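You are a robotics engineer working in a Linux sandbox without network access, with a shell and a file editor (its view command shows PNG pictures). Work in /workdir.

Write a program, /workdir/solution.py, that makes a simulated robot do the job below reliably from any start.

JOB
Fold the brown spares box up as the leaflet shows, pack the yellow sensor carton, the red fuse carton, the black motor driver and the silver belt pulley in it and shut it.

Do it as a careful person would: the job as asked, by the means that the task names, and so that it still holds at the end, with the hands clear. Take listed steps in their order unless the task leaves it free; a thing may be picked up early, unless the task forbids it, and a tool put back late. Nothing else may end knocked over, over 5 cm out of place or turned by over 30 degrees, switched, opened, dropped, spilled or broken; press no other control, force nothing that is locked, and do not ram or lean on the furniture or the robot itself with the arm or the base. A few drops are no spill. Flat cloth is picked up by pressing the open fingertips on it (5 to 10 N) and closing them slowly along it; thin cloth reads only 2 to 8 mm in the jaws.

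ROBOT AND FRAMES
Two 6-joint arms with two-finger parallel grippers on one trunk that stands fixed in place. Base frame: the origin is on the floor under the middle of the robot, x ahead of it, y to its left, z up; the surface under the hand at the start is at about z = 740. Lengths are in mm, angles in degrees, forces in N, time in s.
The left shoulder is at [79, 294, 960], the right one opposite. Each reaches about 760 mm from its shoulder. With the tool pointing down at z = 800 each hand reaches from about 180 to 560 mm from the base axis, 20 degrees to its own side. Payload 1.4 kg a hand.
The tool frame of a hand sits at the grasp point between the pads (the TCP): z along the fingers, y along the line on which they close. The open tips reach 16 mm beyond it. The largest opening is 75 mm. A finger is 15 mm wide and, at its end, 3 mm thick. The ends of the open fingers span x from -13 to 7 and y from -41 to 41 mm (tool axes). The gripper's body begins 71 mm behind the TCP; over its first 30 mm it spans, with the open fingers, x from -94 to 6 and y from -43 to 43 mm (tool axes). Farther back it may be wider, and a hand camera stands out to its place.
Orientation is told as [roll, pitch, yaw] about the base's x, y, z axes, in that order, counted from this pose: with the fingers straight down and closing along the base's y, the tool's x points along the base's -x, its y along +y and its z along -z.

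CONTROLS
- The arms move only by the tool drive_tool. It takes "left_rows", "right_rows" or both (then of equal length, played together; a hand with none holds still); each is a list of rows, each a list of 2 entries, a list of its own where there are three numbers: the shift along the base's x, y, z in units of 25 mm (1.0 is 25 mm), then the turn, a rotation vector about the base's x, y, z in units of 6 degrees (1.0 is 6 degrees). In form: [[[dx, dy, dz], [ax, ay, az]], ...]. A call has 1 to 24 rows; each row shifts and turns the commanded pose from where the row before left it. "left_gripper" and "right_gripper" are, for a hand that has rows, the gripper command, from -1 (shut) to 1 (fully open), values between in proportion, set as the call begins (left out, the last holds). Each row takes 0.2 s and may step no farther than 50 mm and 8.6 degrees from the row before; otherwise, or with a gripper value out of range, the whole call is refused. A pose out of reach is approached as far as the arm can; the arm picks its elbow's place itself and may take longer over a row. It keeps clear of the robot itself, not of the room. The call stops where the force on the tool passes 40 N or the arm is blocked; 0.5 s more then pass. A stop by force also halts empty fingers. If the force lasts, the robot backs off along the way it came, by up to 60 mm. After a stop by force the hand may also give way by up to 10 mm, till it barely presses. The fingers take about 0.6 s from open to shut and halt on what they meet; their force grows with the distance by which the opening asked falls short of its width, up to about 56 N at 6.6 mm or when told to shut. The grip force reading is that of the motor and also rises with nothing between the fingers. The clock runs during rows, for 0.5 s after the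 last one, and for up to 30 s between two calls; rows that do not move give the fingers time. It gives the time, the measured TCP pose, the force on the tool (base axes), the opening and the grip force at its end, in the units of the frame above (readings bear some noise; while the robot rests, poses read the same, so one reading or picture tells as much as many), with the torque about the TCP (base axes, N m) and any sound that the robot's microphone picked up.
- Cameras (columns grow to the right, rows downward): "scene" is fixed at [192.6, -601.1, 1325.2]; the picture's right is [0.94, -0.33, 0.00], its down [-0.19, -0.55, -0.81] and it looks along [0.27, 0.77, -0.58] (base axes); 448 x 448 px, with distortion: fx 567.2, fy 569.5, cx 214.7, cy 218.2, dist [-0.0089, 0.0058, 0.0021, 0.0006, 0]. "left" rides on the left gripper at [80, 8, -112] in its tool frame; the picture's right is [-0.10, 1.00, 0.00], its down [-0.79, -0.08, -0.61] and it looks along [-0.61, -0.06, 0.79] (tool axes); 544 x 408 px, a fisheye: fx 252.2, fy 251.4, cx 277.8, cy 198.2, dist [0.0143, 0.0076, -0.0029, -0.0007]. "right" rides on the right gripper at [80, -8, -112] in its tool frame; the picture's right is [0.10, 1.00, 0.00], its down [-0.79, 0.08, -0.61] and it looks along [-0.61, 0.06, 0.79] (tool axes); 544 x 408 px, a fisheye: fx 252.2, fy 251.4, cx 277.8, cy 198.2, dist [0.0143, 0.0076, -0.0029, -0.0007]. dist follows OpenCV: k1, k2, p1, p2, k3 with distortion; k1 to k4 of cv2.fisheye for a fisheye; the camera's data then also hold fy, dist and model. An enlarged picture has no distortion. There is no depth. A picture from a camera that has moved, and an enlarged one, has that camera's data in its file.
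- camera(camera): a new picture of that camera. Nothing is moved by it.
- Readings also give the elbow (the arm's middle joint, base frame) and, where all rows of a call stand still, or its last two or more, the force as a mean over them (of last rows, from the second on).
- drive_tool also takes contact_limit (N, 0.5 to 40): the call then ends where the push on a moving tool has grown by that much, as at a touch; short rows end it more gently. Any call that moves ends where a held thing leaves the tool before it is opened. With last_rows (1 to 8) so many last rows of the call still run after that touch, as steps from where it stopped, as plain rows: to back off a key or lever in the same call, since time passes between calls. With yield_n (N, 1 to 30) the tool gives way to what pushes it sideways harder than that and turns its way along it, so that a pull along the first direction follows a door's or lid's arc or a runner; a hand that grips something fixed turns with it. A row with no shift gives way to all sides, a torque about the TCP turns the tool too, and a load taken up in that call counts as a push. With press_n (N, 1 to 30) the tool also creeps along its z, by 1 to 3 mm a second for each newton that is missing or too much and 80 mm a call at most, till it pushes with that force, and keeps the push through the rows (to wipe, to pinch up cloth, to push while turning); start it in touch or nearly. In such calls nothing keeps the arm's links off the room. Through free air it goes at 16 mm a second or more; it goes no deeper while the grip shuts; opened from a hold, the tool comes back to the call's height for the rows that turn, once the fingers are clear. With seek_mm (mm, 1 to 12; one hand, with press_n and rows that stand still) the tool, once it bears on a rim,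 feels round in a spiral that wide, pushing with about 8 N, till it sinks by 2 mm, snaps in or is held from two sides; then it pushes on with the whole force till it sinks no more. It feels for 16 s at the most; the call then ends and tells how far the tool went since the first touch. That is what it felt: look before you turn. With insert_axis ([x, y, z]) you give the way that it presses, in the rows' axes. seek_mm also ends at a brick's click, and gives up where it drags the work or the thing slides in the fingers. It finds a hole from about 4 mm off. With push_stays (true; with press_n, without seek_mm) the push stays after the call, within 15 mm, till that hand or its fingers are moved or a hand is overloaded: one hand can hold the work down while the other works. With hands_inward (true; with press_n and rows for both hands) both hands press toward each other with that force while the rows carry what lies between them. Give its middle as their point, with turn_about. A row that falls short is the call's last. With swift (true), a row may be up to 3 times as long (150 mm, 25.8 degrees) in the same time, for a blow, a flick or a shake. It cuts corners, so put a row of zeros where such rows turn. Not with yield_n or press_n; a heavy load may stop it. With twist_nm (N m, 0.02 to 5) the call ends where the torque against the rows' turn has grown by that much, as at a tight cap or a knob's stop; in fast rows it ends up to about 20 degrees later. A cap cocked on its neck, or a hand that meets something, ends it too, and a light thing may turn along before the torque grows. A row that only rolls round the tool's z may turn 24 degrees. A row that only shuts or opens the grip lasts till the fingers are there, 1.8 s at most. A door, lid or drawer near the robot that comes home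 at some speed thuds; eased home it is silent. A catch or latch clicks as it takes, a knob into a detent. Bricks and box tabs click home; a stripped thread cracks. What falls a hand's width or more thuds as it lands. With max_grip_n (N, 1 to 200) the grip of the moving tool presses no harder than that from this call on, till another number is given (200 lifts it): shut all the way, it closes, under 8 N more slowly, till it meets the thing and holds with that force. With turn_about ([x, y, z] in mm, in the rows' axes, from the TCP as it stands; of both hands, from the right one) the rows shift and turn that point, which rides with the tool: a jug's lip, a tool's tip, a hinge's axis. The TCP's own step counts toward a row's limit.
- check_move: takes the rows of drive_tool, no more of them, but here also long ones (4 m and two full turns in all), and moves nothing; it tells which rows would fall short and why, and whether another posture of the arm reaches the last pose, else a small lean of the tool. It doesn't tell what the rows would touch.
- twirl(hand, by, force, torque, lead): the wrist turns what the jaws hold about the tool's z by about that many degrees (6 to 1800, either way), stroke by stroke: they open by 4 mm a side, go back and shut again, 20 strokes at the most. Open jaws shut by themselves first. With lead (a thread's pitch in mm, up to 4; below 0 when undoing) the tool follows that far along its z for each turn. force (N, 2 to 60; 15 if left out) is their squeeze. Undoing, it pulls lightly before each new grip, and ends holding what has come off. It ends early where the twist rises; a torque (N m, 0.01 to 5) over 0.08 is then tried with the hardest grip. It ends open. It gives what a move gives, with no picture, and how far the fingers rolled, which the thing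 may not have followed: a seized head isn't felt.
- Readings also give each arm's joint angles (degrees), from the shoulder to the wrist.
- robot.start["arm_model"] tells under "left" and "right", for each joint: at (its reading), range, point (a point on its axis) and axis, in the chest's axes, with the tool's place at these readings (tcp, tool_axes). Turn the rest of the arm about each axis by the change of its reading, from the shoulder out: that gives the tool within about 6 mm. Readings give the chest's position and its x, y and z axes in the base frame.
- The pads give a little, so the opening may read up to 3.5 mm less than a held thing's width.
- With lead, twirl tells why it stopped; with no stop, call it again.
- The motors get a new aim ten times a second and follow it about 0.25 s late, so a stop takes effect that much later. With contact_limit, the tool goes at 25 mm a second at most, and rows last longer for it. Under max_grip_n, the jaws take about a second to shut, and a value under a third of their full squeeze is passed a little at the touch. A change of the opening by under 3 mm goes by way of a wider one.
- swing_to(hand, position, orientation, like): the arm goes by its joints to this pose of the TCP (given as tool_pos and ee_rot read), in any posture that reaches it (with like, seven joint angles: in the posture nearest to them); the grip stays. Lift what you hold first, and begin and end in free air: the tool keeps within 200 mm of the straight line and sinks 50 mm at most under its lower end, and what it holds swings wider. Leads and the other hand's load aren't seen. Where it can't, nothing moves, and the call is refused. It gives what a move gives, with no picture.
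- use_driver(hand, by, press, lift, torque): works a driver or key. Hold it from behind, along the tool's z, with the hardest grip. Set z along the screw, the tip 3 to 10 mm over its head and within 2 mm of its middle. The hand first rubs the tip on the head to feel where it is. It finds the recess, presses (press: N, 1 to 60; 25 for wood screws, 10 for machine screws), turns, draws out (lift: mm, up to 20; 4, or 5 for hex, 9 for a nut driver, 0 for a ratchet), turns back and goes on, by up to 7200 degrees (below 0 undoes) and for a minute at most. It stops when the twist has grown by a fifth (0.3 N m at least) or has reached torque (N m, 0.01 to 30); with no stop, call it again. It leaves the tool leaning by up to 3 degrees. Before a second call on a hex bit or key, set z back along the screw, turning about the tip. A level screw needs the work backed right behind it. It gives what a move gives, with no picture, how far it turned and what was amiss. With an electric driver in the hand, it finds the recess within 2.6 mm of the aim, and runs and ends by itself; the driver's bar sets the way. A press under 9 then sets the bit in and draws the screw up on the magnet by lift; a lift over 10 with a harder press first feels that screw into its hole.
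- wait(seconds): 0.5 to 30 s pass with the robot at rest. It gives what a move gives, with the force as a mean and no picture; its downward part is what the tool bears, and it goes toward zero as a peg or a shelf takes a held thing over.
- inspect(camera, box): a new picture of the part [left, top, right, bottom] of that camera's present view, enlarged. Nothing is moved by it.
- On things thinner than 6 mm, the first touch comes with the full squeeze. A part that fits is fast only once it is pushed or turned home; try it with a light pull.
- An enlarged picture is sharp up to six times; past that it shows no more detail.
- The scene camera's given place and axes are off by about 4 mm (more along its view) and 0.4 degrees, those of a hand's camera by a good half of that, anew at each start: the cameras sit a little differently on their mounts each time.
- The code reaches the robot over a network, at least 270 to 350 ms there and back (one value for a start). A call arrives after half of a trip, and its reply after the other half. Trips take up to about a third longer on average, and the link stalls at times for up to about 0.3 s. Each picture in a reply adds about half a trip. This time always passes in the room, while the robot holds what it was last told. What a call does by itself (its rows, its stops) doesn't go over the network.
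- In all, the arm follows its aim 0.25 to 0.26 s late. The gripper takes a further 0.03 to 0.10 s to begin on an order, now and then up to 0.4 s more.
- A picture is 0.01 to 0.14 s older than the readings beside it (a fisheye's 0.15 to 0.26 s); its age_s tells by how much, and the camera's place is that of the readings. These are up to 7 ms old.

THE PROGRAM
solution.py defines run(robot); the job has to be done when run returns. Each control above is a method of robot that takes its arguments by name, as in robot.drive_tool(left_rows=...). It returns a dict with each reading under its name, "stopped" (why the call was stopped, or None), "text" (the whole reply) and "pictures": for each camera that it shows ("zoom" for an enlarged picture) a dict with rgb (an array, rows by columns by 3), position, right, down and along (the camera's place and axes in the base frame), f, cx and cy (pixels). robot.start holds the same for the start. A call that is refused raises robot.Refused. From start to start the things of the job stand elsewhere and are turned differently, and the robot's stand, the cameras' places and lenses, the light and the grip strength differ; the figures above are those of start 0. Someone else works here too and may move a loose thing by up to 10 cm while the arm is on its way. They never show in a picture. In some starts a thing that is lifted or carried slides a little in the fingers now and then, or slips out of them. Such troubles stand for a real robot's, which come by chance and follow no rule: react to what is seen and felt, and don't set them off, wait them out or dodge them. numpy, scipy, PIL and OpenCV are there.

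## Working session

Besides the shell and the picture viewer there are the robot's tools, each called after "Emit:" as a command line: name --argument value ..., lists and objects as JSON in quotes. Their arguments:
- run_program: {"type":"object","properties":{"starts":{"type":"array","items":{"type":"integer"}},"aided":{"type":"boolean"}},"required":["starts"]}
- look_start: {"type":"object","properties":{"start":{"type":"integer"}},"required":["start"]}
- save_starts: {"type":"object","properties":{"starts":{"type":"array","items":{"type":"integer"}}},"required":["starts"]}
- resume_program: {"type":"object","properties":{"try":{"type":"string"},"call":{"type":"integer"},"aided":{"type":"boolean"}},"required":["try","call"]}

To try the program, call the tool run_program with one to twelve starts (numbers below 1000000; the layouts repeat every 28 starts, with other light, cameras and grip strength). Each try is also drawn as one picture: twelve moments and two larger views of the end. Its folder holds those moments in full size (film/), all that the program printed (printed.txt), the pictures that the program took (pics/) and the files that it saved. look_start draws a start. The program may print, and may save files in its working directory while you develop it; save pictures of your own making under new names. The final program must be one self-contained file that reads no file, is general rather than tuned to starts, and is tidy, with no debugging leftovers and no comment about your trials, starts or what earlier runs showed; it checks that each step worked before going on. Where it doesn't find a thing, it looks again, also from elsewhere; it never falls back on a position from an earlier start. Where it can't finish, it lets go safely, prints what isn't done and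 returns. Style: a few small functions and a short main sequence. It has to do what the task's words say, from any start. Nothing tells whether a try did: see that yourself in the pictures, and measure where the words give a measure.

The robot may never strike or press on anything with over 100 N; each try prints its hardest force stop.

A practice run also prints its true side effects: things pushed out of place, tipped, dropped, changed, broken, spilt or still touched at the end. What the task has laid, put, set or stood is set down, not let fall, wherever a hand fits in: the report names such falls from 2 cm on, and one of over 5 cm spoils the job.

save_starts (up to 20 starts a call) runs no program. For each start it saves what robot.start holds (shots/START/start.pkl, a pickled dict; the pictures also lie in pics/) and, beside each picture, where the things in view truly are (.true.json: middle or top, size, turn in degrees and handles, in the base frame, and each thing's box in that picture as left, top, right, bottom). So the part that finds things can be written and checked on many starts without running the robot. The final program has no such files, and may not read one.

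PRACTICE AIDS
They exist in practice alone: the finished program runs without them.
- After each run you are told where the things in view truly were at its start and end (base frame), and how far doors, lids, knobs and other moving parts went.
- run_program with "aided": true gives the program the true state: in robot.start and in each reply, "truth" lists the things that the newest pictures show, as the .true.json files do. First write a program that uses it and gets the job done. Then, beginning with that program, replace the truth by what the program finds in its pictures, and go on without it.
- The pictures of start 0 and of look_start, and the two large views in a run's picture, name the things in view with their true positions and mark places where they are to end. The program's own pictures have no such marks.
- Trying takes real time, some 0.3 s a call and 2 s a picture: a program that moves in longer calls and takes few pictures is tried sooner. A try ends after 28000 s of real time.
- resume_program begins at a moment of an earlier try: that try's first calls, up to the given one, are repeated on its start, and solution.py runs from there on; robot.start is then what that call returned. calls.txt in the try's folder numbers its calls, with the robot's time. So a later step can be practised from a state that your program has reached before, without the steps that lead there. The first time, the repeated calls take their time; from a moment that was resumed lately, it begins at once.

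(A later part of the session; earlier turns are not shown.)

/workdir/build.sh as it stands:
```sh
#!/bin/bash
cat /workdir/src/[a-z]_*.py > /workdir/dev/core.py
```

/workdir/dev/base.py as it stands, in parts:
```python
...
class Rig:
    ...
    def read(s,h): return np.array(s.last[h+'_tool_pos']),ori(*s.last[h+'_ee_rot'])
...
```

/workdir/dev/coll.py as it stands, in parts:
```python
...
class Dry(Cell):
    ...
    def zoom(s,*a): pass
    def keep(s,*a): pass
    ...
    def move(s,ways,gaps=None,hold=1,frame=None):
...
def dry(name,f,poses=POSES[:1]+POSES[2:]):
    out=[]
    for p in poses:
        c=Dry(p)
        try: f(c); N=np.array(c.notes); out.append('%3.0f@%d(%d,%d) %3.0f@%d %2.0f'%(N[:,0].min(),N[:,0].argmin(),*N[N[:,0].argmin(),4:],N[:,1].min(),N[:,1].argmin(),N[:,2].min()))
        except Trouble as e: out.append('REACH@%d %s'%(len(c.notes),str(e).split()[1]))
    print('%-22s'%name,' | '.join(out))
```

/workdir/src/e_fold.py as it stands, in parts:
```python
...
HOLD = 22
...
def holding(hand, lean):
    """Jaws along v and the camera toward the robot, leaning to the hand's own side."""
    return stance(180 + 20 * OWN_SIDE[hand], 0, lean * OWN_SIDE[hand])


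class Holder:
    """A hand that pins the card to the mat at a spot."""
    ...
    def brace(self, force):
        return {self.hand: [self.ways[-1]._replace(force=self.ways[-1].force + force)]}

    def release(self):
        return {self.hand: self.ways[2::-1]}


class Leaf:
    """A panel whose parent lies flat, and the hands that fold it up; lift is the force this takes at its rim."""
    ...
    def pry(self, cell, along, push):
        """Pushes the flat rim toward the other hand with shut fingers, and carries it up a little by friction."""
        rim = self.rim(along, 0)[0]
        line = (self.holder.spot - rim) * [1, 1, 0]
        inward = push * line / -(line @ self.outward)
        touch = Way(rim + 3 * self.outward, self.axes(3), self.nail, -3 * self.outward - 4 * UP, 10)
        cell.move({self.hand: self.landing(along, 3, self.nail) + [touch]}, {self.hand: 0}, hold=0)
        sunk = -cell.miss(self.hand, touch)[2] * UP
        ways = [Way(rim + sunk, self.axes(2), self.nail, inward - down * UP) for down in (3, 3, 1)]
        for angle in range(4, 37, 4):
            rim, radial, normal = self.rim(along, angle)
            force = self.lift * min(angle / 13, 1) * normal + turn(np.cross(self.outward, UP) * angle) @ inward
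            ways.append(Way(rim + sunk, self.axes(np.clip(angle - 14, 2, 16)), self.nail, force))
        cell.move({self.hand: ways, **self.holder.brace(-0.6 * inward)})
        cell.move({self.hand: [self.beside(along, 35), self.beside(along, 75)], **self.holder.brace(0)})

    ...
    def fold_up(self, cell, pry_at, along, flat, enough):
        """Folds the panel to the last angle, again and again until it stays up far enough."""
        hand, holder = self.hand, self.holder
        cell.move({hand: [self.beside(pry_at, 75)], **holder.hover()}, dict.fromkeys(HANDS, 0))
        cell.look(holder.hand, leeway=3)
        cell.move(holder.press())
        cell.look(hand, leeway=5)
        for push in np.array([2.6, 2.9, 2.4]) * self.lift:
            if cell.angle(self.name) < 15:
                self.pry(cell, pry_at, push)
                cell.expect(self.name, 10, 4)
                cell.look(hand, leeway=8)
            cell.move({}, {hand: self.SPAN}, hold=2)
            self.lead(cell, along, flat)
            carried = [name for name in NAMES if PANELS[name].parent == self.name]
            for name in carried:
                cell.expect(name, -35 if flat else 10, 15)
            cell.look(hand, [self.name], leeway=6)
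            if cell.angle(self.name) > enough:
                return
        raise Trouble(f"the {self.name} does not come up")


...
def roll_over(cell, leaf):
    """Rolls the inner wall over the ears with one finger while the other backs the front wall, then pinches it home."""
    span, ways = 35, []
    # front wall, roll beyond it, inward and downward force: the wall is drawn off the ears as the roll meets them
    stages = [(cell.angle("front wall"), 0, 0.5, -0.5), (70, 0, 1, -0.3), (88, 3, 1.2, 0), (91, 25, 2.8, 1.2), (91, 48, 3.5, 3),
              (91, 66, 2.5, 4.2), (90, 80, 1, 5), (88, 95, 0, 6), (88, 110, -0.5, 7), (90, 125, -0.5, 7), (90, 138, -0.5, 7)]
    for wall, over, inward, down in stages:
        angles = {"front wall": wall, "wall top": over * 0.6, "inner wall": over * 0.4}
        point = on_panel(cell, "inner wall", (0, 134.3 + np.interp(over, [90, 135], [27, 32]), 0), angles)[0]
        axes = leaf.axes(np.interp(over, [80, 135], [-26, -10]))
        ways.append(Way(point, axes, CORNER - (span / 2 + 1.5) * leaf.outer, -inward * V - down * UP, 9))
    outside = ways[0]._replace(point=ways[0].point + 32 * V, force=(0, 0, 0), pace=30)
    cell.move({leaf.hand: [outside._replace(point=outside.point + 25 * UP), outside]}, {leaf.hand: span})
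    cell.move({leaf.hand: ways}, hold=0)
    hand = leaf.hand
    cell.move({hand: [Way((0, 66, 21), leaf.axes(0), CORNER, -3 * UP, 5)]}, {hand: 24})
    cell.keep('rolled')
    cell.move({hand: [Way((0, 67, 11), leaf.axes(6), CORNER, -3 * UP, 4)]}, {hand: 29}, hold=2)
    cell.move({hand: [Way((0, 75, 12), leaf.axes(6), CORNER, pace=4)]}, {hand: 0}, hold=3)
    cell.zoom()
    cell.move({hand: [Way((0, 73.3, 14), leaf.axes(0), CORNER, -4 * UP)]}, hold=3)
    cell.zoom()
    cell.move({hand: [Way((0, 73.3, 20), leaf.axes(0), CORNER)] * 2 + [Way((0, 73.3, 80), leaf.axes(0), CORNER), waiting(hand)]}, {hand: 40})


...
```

Emit:
resume_program --try "054_start10" --call 130 --aided true

```text
start 10: the program crashed; ended at 314 s after 2 calls; force stops 4, the hardest at 40 N; side effects: spares box right back ear is still touched; picture: runs/055_start10/film.png
truly, at the start (base frame, mm): brown spares box middle [367.0, 24.0, 741.0], turned 157.0 degrees; yellow sensor carton middle [565.0, 170.0, 750.0], turned 21.0 degrees; brown spares box inside top [367.0, 22.0, 743.0], turned 157.0 degrees; red fuse carton middle [617.0, 71.0, 750.0], turned 158.0 degrees; black motor driver middle [631.0, -19.0, 749.0], turned -92.0 degrees; silver belt pulley middle [624.0, -140.0, 750.0], turned -59.0 degrees; yellow plug middle [303.0, -431.0, 746.0], turned -90.0 degrees; yellow plug middle [303.0, -471.0, 746.0], turned -90.0 degrees; yellow plug middle [303.0, -391.0, 746.0], turned -90.0 degrees; yellow plug middle [303.0, -511.0, 746.0], turned -90.0 degrees; brown spares box right front ear middle [307.0, 161.0, 741.0], turned to -0.0 degrees (shut 90.0, open 0.0); brown spares box right side middle [267.0, 67.0, 741.0], turned to -0.0 degrees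 (shut 90.0, open 0.0); yellow lead middle [460.0, -432.0, 743.0]; yellow lead middle [460.0, -472.0, 743.0]; brown spares box front wall middle [408.0, 118.0, 741.0], turned to -0.0 degrees (shut 90.0, open 0.0); brown spares box wall top middle [419.0, 144.0, 741.0], turned to -0.0 degrees (shut 90.0, open 0.0)
truly, at the end (base frame, mm): brown spares box middle [439.0, 76.0, 741.0], turned 179.0 degrees; yellow sensor carton middle [587.0, 170.0, 750.0], turned 15.0 degrees; brown spares box inside top [439.0, 74.0, 743.0], turned 179.0 degrees; red fuse carton middle [617.0, 71.0, 750.0], turned 158.0 degrees; black motor driver middle [631.0, -19.0, 749.0], turned -92.0 degrees; silver belt pulley middle [624.0, -140.0, 750.0], turned -59.0 degrees; brown spares box right back ear middle [328.0, -24.0, 741.0], turned to -0.1 degrees (shut 90.0, open 0.0); brown spares box back wall middle [437.0, -26.0, 742.0], turned to 0.1 degrees (shut 90.0, open 0.0); brown spares box right lid wing middle [337.0, -125.0, 742.0], turned to 0.1 degrees (shut 90.0, open 0.0); brown spares box right side middle [329.0, 77.0, 742.0], turned to 0.1 degrees (shut 90.0, open 0.0); brown spares box lid middle [436.0, -123.0, 742.0], turned to -0.1 degrees (shut 90.0, open 0.0); brown spares box left back ear middle [543.0, -19.0, 765.0], turned to -43.1 degrees (shut 90.0, open 0.0); brown spares box left side middle [525.0, 75.0, 767.0], turned to 84.4 degrees (shut 90.0, open 0.0); brown spares box lid flap middle [435.0, -216.0, 742.0], turned to 0.0 degrees (shut 90.0, open 0.0); brown spares box right front ear middle [331.0, 180.0, 742.0], turned to 0.2 degrees (shut 90.0, open 0.0); brown spares box left lid wing middle [535.0, -128.0, 742.0], turned to 0.1 degrees (shut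 90.0, open 0.0)
truly, parts that move: brown spares box right front ear turns from 90 (shut) to 0 (open) degrees: -0 at the start, -0 to 0.2 on the way, 0.2 at the end; brown spares box right side turns from 90 (shut) to 0 (open) degrees: -0 at the start, -0 to 0.7 on the way, 0.1 at the end; brown spares box front wall turns from 90 (shut) to 0 (open) degrees: -0 at the start, -0 to 0.3 on the way, 0.1 at the end; brown spares box wall top turns from 90 (shut) to 0 (open) degrees: -0 at the start, -0.1 to -0 on the way, -0.1 at the end; brown spares box inner wall turns from 90 (shut) to 0 (open) degrees: 0 at the start, 0 to 0 on the way, 0 at the end; brown spares box lid turns from 90 (shut) to 0 (open) degrees: -0 at the start, -0.2 to 0.5 on the way, -0.1 at the end; brown spares box back wall turns from 90 (shut) to 0 (open) degrees: 0 at the start, 0 to 0.1 on the way, 0.1 at the end; brown spares box right lid wing turns from 90 (shut) to 0 (open) degrees: 0 at the start, 0 to 0.1 on the way, 0.1 at the end
Traceback (most recent call last):
  File "solution.py", line 6, in run
    roll_over(c,Leaf("front wall", "left", holder, 105.3, 2.3, 15))
    ~~~~~~~~~^^^^^^^^^^^^^^^^^^^^^^^^^^^^^^^^^^^^^^^^^^^^^^^^^^^^^^
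  File "/workdir/dev/core.py", line 913, in roll_over
    cell.move({leaf.hand: ways}, hold=0)
    ~~~~~~~~~^^^^^^^^^^^^^^^^^^^^^^^^^^^
  File "/workdir/dev/dbg.py", line 32, in move
    try: Cell.move(s,ways,gaps,hold,frame)
         ~~~~~~~~~^^^^^^^^^^^^^^^^^^^^^^^^
  File "/workdir/dev/core.py", line 492, in move
    paths, hold = self.drive(paths, gaps, hold), 0
                  ~~~~~~~~~~^^^^^^^^^^^^^^^^^^^
  File "/workdir/dev/dbg.py", line 39, in drive
    r=Cell.drive(s,*a)
  File "/workdir/dev/core.py", line 510, in drive
    raise Trouble(stopped or "a move fell short")
core.Trouble: a move fell short
```

```bash
cd /workdir; ./lg
```

```text
/workdir/runs/055_start10
t309 l(0,173,57)e(-6,-85,179) g35 (439,76,741,-1,0) NBE=-0 NS=0 FBE=-43 FS=84 NFE=0|TROUBLE a move fell short ['left hand out of reach, approached as far as the arm can: row 18 (row 18: the arm would meet the other arm; short by 8.0 mm and 1.0 degrees)']|
```

```bash
cd /workdir; python - <<'EOF'
s=open('src/e_fold.py').read()
s+='''

def raise_wing(cell, sign):
    holder = Holder("left", -40 if sign > 0 else 30, -182, holding("left", 29), HOLD)
    Leaf("far wing" if sign > 0 else "near wing", "right", holder, 42.8, 4.0, 33).fold_up(cell, -205, -225, True, 85)
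    cell.move(holder.release())


def raise_flap(cell):
    holder = Holder("left", -10, -175, holding("left", 25), HOLD)
    Leaf("flap", "right", holder, 41.2, 4.6, 15).fold_up(cell, 0, 0, False, 35)
    cell.move(holder.release())
'''
s=s.replace("np.array([2.6, 2.9, 2.4])","np.array([2.9, 2.6, 3.2, 2.9])").replace("brace(-0.6 * inward)","brace(-0.65 * inward)")
s=s.replace("    cell.keep('rolled')\n","").replace("    cell.zoom()\n","")
open('src/e_fold.py','w').write(s)
EOF
./build.sh; cat > tmp/t6.py <<'EOF'
import sys; sys.path.insert(0,'dev')
from coll import *
P=[(380,70,0),(368,85,7),(400,55,-6),(415,62,0)]
for s in (1,-1): dry('wing%d'%s,lambda c:raise_wing(c,s),P)
dry('flap',raise_flap,P)
dry('wall',raise_front,P)
EOF
python tmp/t6.py
```

```text
wing1                   30@6(21,7)  31@4 15 |  26@6(21,7)  35@4 15 |  32@3(21,7)  39@7 21 |  30@6(21,7)  66@4 16
wing-1                  16@3(13,6)  17@6  8 |  16@3(13,6)  32@6 14 |  16@3(13,6)  35@6 10 |  16@3(13,6)  52@6 15
flap                    24@3(22,9)  60@4 40 |  18@3(21,9)  65@4 40 |  22@3(22,9)  67@4 39 |  20@3(22,9)  94@3 39
wall                    -0@11(21,19)  83@7 40 |   1@11(21,19)  50@6 37 |   3@11(21,19)  97@7 37 |   5@11(21,19) 116@7 38
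```

```bash
cd /workdir; ls; wc -l src/*.py dev/*.py; cat build.sh; cat solution.py
```

```text
build.sh
dev
lg
mont.py
pics
runs
shots
solution.py
src
start0
tmp
   125 src/a_geometry.py
   113 src/b_camera.py
   135 src/c_arm.py
   269 src/d_cell.py
   298 src/e_fold.py
    50 dev/base.py
    60 dev/coll.py
   940 dev/core.py
    69 dev/dbg.py
    26 dev/kin.py
   126 dev/rig.py
    90 dev/vis.py
  2301 total
#!/bin/bash
cat /workdir/src/[a-z]_*.py > /workdir/dev/core.py
import sys; sys.path.insert(0,'/workdir/dev')
from dbg import *
def run(robot):
    c=cell_for(robot,'054/wall')
    holder = Holder("right", -8, -25, holding("right", 18), 18)
    roll_over(c,Leaf("front wall", "left", holder, 105.3, 2.3, 15))
    c.move(holder.release())
    stand_by(c); c.snap('left'); c.zoom(); c.keep('front')
```

```bash
cd /workdir; cat src/a_geometry.py src/b_camera.py src/c_arm.py
```

```text
"""Folds the spares box as its leaflet shows, packs the four parts in it and shuts it.

Lengths are in mm, angles in degrees, forces in N.  The box frame has its origin on the mat under
the middle of the box's floor, u toward the far side wall, v toward the front wall and z up.
"""
import re
from collections import namedtuple
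from copy import copy

import cv2
import numpy as np

RAD = np.pi / 180
TABLE = 740.0
CARD = 3.0
HANDS = ("left", "right")
U, V, UP = np.eye(3)
DOWNWARD = np.diag([-1.0, 1.0, -1.0])


class Trouble(Exception):
    """A step did not go as planned."""


def turn(vector):
    """Rotation matrix of a rotation vector."""
    return cv2.Rodrigues(np.asarray(vector, float) * RAD)[0]


def turn_of(matrix):
    """Rotation vector of a rotation matrix."""
    return cv2.Rodrigues(matrix)[0].ravel() / RAD


def unit(vector):
    return vector / (np.linalg.norm(vector, axis=-1, keepdims=True) + 1e-12)


def skew(vector):
    return np.cross(np.eye(3), vector)


def stance(azimuth, pitch=0.0, roll=0.0):
    """Tool axes with the camera toward azimuth, leaning that way by pitch and to its right by roll."""
    return turn(UP * azimuth) @ turn(U * roll) @ turn(V * pitch) @ np.diag([1.0, -1.0, -1.0])


# ---------------------------------------------------------------------------- the blank

Panel = namedtuple("Panel", "parent hinge outward outline")


def blank_panels():
    """The panels of the flat blank, parents first; outlines run anticlockwise."""
    def symmetric(half):
        return half + [(-u, v) for u, v in half[::-1]]

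    inner = [(80.8, 134.3), (77.2, 182), (64, 182), (61.5, 185), (30.5, 185), (28, 182)]
    panels = {
        "floor": Panel(None, 0, U, symmetric([(84, -76.6), (84, 76.7)])),
        "front wall": Panel("floor", 76.7, V, symmetric([(85, 76.7), (85, 127.5)])),
        "wall top": Panel("front wall", 127.5, V, symmetric([(81, 127.5), (81, 134.3)])),
        "inner wall": Panel("wall top", 134.3, V, symmetric(inner)),
        "back wall": Panel("floor", 76.6, -V, symmetric([(83.4, -127.4), (83.4, -76.6)])),
        "lid": Panel("back wall", 127.4, -V, symmetric([(79.5, -270), (79.5, -127.4)])),
        "flap": Panel("lid", 270, -V, symmetric([(62.2, -311.2), (74, -270)])),
    }
    for end, sign in (("far", 1), ("near", -1)):
        def mirrored(*points):
            return [(sign * u, v) for u, v in points][::sign]

        side = end + " side"
        panels[side] = Panel("floor", 84, sign * U, mirrored((84, -73), (134.5, -73), (134.5, 73), (84, 73)))
        panels[end + " front ear"] = Panel(
            side, 73.2, V, mirrored((87, 73.2), (132.3, 73.2), (132.3, 112), (121.7, 132), (87, 132)))
        panels[end + " back ear"] = Panel(
            side, 73.2, -V, mirrored((87.3, -130.7), (122, -130.7), (132.3, -111), (132.3, -73.2), (87.3, -73.2)))
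        panels[end + " wing"] = Panel("lid", 79, sign * U, mirrored(
            (79, -263), (121.9, -245), (121.7, -179.5), (113, -162.3), (104.6, -149.6), (95.6, -139.8),
            (87.9, -134.6), (79, -133)))
    return panels


PANELS = blank_panels()
NAMES = list(PANELS)


def lineage(name):
    return [] if name is None else [name] + lineage(PANELS[name].parent)


CARRIED_BY = np.array([[crease in lineage(name) for crease in NAMES] for name in NAMES])
HINGES = np.array([p.outward * p.hinge + UP * CARD / 2 for p in PANELS.values()])
HINGE_AXES = np.array([np.cross(p.outward, UP) for p in PANELS.values()])


def folded(angles):
    """Turn and shift that take each panel from the flat blank to its place at these crease angles."""
    turns, shifts = [np.eye(3)], [np.zeros(3)]
    for k, name in enumerate(NAMES[1:], 1):
        parent = NAMES.index(PANELS[name].parent)
        turns.append(turns[parent] @ turn(HINGE_AXES[k] * angles[k]))
        shifts.append(shifts[parent] + (turns[parent] - turns[k]) @ HINGES[k])
    return np.array(turns), np.array(shifts)


def outline_points(step, corners):
    """Points along the panels' rims in the card's mid-plane, their outward normals and their panels."""
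    points, normals, owners = [], [], []
    for k, panel in enumerate(PANELS.values()):
        ring = np.c_[panel.outline, np.full(len(panel.outline), CARD / 2)]
        for a, b in zip(ring, np.roll(ring, -1, 0)):
            length, along = np.linalg.norm(b - a), unit(b - a)
            if corners:
                places = np.arange(0, length, step)
            else:
                places = np.linspace(2.5, length - 2.5, int(length / step)) if length > 8 else []
            points += [a + along * s for s in places]
            normals += [np.cross(along, UP)] * len(places)
            owners += [k] * len(places)
    return np.array(points), np.array(normals), np.array(owners)


RIM = outline_points(4, corners=False)
CONTOUR = outline_points(16, corners=True)


# ---------------------------------------------------------------------------- pictures

MAT_HUE = np.array([-0.28, -0.15])
CARD_HUE = np.array([0.185, -0.27])
MOUNTS = {"left": (np.array([79.51, 7.66, -111.65]), turn([-28.43, -31.36, 91.76])),
          "right": (np.array([79.13, -7.76, -111.92]), turn([-30.57, -27.71, 81.09]))}


def sample(image, pixels, mode=cv2.INTER_LINEAR):
    pixels = pixels.astype("f4")
    return cv2.remap(image, pixels[..., 0], pixels[..., 1], mode)


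def peak(values, places, half_width):
    """Place and height of each row's highest peak, between samples."""
    rows, best = np.arange(len(values)), values.argmax(1)
    near = np.clip(best[:, None] + np.arange(-half_width, half_width + 1), 0, values.shape[1] - 1)
    weights = np.maximum(values[rows[:, None], near], 0) ** 2 + 1e-12
    return (places[near] * weights).sum(1) / weights.sum(1), values[rows, best]


def robust_step(slopes, gaps, scale, stiffness, pull, looseness=1.0):
    """Step that closes the gaps, outliers aside, against a spring; also the stiffness after it."""
    step = np.zeros(slopes.shape[1])
    for _ in range(5):
        weights = 1 / (scale ** 2 + (gaps - slopes @ step) ** 2) / looseness
        total = stiffness + slopes.T @ (slopes * weights[:, None])
        step = np.linalg.solve(total, slopes.T @ (weights * gaps) + stiffness @ pull)
    return step, total


class View:
    """A hand camera's picture, with its colour cast taken out by the mat's green."""

    def __init__(self, picture, cast=None):
        self.lens = picture
        self.rgb = cv2.GaussianBlur(picture["rgb"].astype("f4"), (0, 0), 0.7) + 3
        hue = np.log(self.rgb[..., [0, 2]] / self.rgb[..., [1]])
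        lit = self.rgb.max(-1) > 22
        if cast is None:
            green = lit & (np.linalg.norm(hue - MAT_HUE, axis=-1) < 0.17)
            cast = np.median(hue[green], axis=0) - MAT_HUE if green.sum() > 2000 else np.zeros(2)
        self.cast, self.hue = cast, (hue - cast).astype("f4")
        self.red = np.where(lit, self.hue[..., 0], 0).astype("f4")
        self.mat = lit & (np.linalg.norm(self.hue - MAT_HUE, axis=-1) < 0.15)
        self.card = lit & (np.linalg.norm(self.hue - CARD_HUE - [0.06, -0.08], axis=-1) < 0.22)
        self.tone = (self.card.astype("f4") - self.mat)[::2, ::2].copy()
        self.place = self.axes = None

    def pixels(self, points):
        """Where points show in the fisheye picture."""
        local = (points - self.place) @ self.axes
        off_axis = np.hypot(local[..., 0], local[..., 1]) + 1e-9
        angle = np.minimum(np.arctan2(off_axis, local[..., 2]), 1.7)
        bent = angle * np.polyval([*self.lens["dist"][::-1], 1], angle ** 2) / off_axis
        return local[..., :2] * bent[..., None] * [self.lens["f"], self.lens["fy"]] + [self.lens["cx"], self.lens["cy"]]

    def across(self, points, normals, tangents):
        """Pixels of rim points, the rim's normals there and how far a shift of a point moves it along them."""
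        pixels = self.pixels(points)
        slopes = np.stack([self.pixels(points + 0.1 * axis) - pixels for axis in np.eye(3)], -1) / 0.1
        outward = unit(np.einsum("nij,nj->ni", slopes, tangents)) @ [[0, 1], [-1, 0]]
        outward *= np.sign(np.einsum("ni,nij,nj->n", outward, slopes, normals))[:, None]
        return pixels, outward, np.einsum("ni,nij->nj", outward, slopes)

    def shape(self, points, owners):
        """Half-size mask of the outlines through these points."""
        mask = np.zeros(self.tone.shape, "u1")
        pixels = np.round(self.pixels(points) * 8).astype("i4")
        for outline in np.split(pixels, np.flatnonzero(np.diff(owners)) + 1):
            cv2.fillPoly(mask, [outline], 1, shift=4)
        return mask

    def contrast(self, pixels, outward):
        """How clear an edge of card runs near each pixel, from 0 to 1."""
        line = pixels[:, None] + outward[:, None] * np.arange(-5, 6)[:, None]
        shade, card = np.log(sample(self.rgb, line) + 1), sample(self.card.astype("f4"), line)
        steps = np.linalg.norm(shade[:, 2:] - shade[:, :-2], axis=-1) * card[:, :-2] * (1 - np.abs(np.arange(-4, 5)) / 12)
        return np.clip(steps.max(1) / 0.15 - 0.3, 0, 1)

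    def card_edges(self, pixels, outward, reach):
        """How far out from each pixel the card gives way to the mat, and whether it does."""
        steps = np.arange(-reach - 3, reach + 3.01, 0.5)
        red = sample(self.red, pixels[:, None] + outward[:, None] * steps[:, None])
        drop = (red[:, 5:-7] - red[:, 7:-5]) * ((red[:, :-12] > 0.07) & (red[:, :-12] < 0.6) & (red[:, 12:] < -0.14))
        gaps, height = peak(drop, steps[6:-6], 2)
        return gaps, height > 0.04


def camera_mount(hand, view):
    """The camera's true place and axes on the tool, from the outline of the open fingers."""
    depth = 13.5 - 6 * np.arange(10)
    outer = np.c_[np.full(10, 6.6), [40.27, 41.38, 42.43, 43.48, 44.58, 46.69, 49.17, 51.72, 54.18, 56.7], depth]
    inner = np.r_[[[4.1, 37.7, 15.5], [0.1, 37.67, 15.5], [-3.9, 37.7, 15.5]],
                  np.c_[-7.4 - 4.5 * np.arange(7), [37.83, 37.65, 37.48, 37.61, 37.75, 37.96, 38.1], depth[:7]]]
    finger = (np.r_[outer, inner, [[6.0, 38.8, 15.5]]], np.array([V] * 10 + [-V] * 10 + [U]),
              np.r_[np.gradient(outer, axis=0), np.gradient(inner, axis=0), [V]])
    points, normals, tangents = (np.r_[part, part * [1, -1, 1]] for part in finger)
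    place, axes = MOUNTS[hand]
    change = np.zeros(6)
    for reach in (12, 8, 5, 3, 2, 2):
        view.place, view.axes = place + change[:3], turn(change[3:]) @ axes
        pixels, outward, slopes = view.across(points, normals, tangents)
        steps = np.arange(-reach - 1, reach + 1.01, 0.25)
        rgb = sample(view.rgb, pixels[:, None] + outward[:, None] * steps[:, None], cv2.INTER_CUBIC)
        grey = (np.ptp(rgb[:, :-8], axis=-1) < 25) & (rgb[:, :-8].max(-1) < 110)
        brighter = rgb[:, 6:-2].max(-1) > rgb[:, 2:-6].max(-1)
        gaps, _ = peak(np.linalg.norm(rgb[:, 6:-2] - rgb[:, 2:-6], axis=-1) * brighter * (grey + 0.2), steps[4:-4], 4)
        slopes = -np.c_[slopes, np.cross(points - view.place, slopes) * RAD]
        change += robust_step(slopes, gaps, max(0.5, reach / 6), np.diag([0.25] * 3 + [16.0] * 3), -change)[0]
    return change


# ---------------------------------------------------------------------------- the arms

JOINTS = [0, 1, 3, 4, 5, 6]
SERVO = np.array([80, 80, 80, 10, 10, 10]) * RAD      # N m per degree of lag
FRICTION = np.array([0.3, 1.05, 0.7, 0.7, 0.6, 0.55])  # lag of a slowly moving joint
FLEX = np.array([0.05, 0.05, 0.05, 0.7, 1.05, 0])     # degrees per N m that the readings miss
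MOST_STRETCH = 130, 23                                 # of the command beyond the tool; more reads as blocked

# What makes a reading differ from the truth: joint offsets, the shoulder's pose, sag, link lengths,
# a remainder that changes from pose to pose, and the camera's mount.
FAULT_SPREAD = np.array([1, 1.5, 1.5, 3, 2, 3, 6, 6, 6, 1.2, 1.2, 0.3, 0.1, 0.1, 0.2, 0.2, 2, 2, 2,
                         1, 1, 0.8, 0.2, 0.2, 0.2, 0.3, 0.3, 0.3, 0.2, 0.2, 0.2])
FAULT_MEAN = np.r_[np.zeros(14), 0.7, 1.05, np.zeros(15)]
REMAINDER, OF_TOOL = np.arange(19, 25), 25

Way = namedtuple("Way", "point axes tip force pace", defaults=((0, 0, 15.5), (0, 0, 0), 30))
Way.__doc__ = "The tool's point tip goes to point (box frame) by pace mm a row, and pushes with force."


class Arm:
    """An arm's kinematics, and the commands that make its soft joints give a true pose and force."""

    margin = 0.3   # kept from the ends of the joints' ranges

    def __init__(self, hand, start):
        model, chest = start["arm_model"][hand], np.array([0, 0, 960.0])
        self.hand = hand
        self.zero, self.limits = np.array(model["at"])[JOINTS], np.array(model["range"])[JOINTS]
        self.pivots, self.axes = np.array(model["point"])[JOINTS] + chest, unit(np.array(model["axis"])[JOINTS])
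        self.tool = np.array(model["tcp"]) + chest, turn(turn_of(np.array(model["tool_axes"]).T))
        self.mounts, self.cast, self.trim = [], None, np.zeros(6)
        self.command = self.goal = self.joints = self.lag = self.spring = None

    def forward(self, joints):
        """Tool place and axes, their rates per joint and the joints' pivots."""
        spin, shift, axes, pivots = np.eye(3), np.zeros(3), [], []
        for axis, pivot, angle in zip(self.axes, self.pivots, joints - self.zero):
            axes.append(spin @ axis)
            pivots.append(spin @ pivot + shift)
            spin = spin @ turn(axis * angle)
            shift = pivots[-1] - spin @ pivot
        place, axes, pivots = spin @ self.tool[0] + shift, np.array(axes), np.array(pivots)
        return place, spin @ self.tool[1], np.r_[np.cross(axes, place - pivots).T * RAD, axes.T], pivots

    def inverse(self, place, axes, joints=None):
        """Joint angles for a pose as the arm reads it, or None."""
        if joints is None:
            reach = place - self.pivots[0]
            joints = np.array([np.arctan2(reach[1], reach[0]) / RAD * self.axes[0, 2], 40, 90, 50, 90, 0])
        for _ in range(40):
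            now, now_axes, rates, _ = self.forward(joints)
            miss = np.r_[place - now, turn_of(axes @ now_axes.T)]
            if np.abs(miss).max() < 0.05:
                return joints
            step = np.linalg.solve(rates.T @ rates + 0.01 * np.eye(6), rates.T @ miss)
            joints = joints + step * min(1, 25 / np.abs(step).max())
        return None

    def slack(self, joints):
        """Distance of the joint that is nearest to an end of its range."""
        return -99 if joints is None else np.minimum(joints - self.limits[:, 0], self.limits[:, 1] - joints).min()

    def fault_effects(self, joints):
        """Shift and turn of the tool per unit of each fault."""
        place, axes, rates, pivots = self.forward(joints)
        masses = [pivots[2], pivots[3], place - axes @ [44, 0, 100]]
        loads = [sum(np.cross(m - pivots[k], -0.0118 * UP) @ rates[3:, k] for m in masses[min(k - 1, 2):])
                 for k in range(1, 5)]
        links = np.c_[unit(pivots[2] - pivots[1]), unit(pivots[3] - pivots[2]), rates[3:, 1]]
        none, same = np.zeros((3, 3)), np.eye(3)
        return np.hstack([rates, np.block([[same, skew(pivots[0] - place) * RAD], [none, same]]),
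                          rates[:, 1:5] * loads, np.r_[links, none], np.eye(6),
                          np.block([[axes, skew(axes @ MOUNTS[self.hand][0]) @ axes * RAD], [none, axes]])])

    def true_pose(self, joints, faults):
        place, axes = self.forward(joints)[:2]
        error = self.fault_effects(joints)[:, :OF_TOOL] @ faults[:OF_TOOL]
        return place + error[:3], turn(error[3:]) @ axes

    def bent(self, joints):
        """Joint readings less the bending that a push brings about."""
        return joints - (self.joints + self.spring - joints) * SERVO * FLEX * self.spring.any()

    def settings(self, place, axes, tip, force, faults):
        """Command that takes the tool on to a true pose, pushing with force at tip."""
        joints = self.joints
        for _ in range(2):
            error = self.fault_effects(joints)[:, :OF_TOOL] @ faults[:OF_TOOL]
            joints = self.inverse(place - error[:3], turn(-error[3:]) @ axes, joints)
            if joints is None:
                raise Trouble(f"the {self.hand} hand cannot reach {place.round()}")
        rates = self.forward(joints)[2]
        torques = rates.T @ np.r_[force / RAD, np.cross(axes @ tip, force)] / 1000
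        most = FRICTION * (1 - 0.3 * np.clip((np.abs(joints - self.joints) - 0.5) / 2, 0, 1))
        self.lag, self.joints = np.clip(self.lag + (joints - self.joints) * FRICTION * 4, -most, most), joints
        spring = torques * (1 / SERVO + FLEX)
        stretch = np.linalg.norm((rates @ spring).reshape(2, 3), axis=1) / MOST_STRETCH
        self.spring = spring / max(1, *stretch)
        wanted = joints + self.spring + self.lag + self.trim
        if self.slack(wanted) < self.margin:
            raise Trouble(f"the {self.hand} hand cannot reach {place.round()}")
        return self.forward(wanted)[:2]

    def commands(self, ways, origin, frame, faults):
        """Poses to command, one a row, so that the tool follows ways given in a frame."""
        poses = []
        for way in ways:
            place, axes, force = self.goal
            tip = np.array(way.tip, float)
            start, end, push = place + axes @ tip, origin + frame @ way.point, frame @ way.force
            spin = turn_of(frame @ way.axes @ axes.T)
            count = 1 + int(max(np.linalg.norm(end - start) / way.pace, np.linalg.norm(spin) / 7,
                                np.linalg.norm((push - force) / [2, 2, 5])))
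            for part in np.arange(1, count + 1) / count:
                tilted = turn(spin * part) @ axes
                self.goal = start + (end - start) * part - tilted @ tip, tilted, force + (push - force) * part
                poses.append(self.settings(*self.goal[:2], tip, self.goal[2], faults))
        return poses


def within_rows(start, poses):
    """The poses, with more between those that lie farther apart than a row may step."""
    path = []
    for (place, axes), end in zip([start] + poses, poses):
        shift, spin = end[0] - place, turn_of(end[1] @ axes.T)
        count = int(max(np.linalg.norm(shift) / 49, np.linalg.norm(spin) / 8.5)) + 1
        path += [(place + shift * part, turn(spin * part) @ axes) for part in np.arange(1, count + 1) / count]
    return path


def rows_of(path):
    """Rows of drive_tool that lead from the first pose of a path through the others."""
    return [[((b[0] - a[0]) / 25).tolist(), (turn_of(b[1] @ a[1].T) / 6).tolist()] for a, b in zip(path, path[1:])]
```

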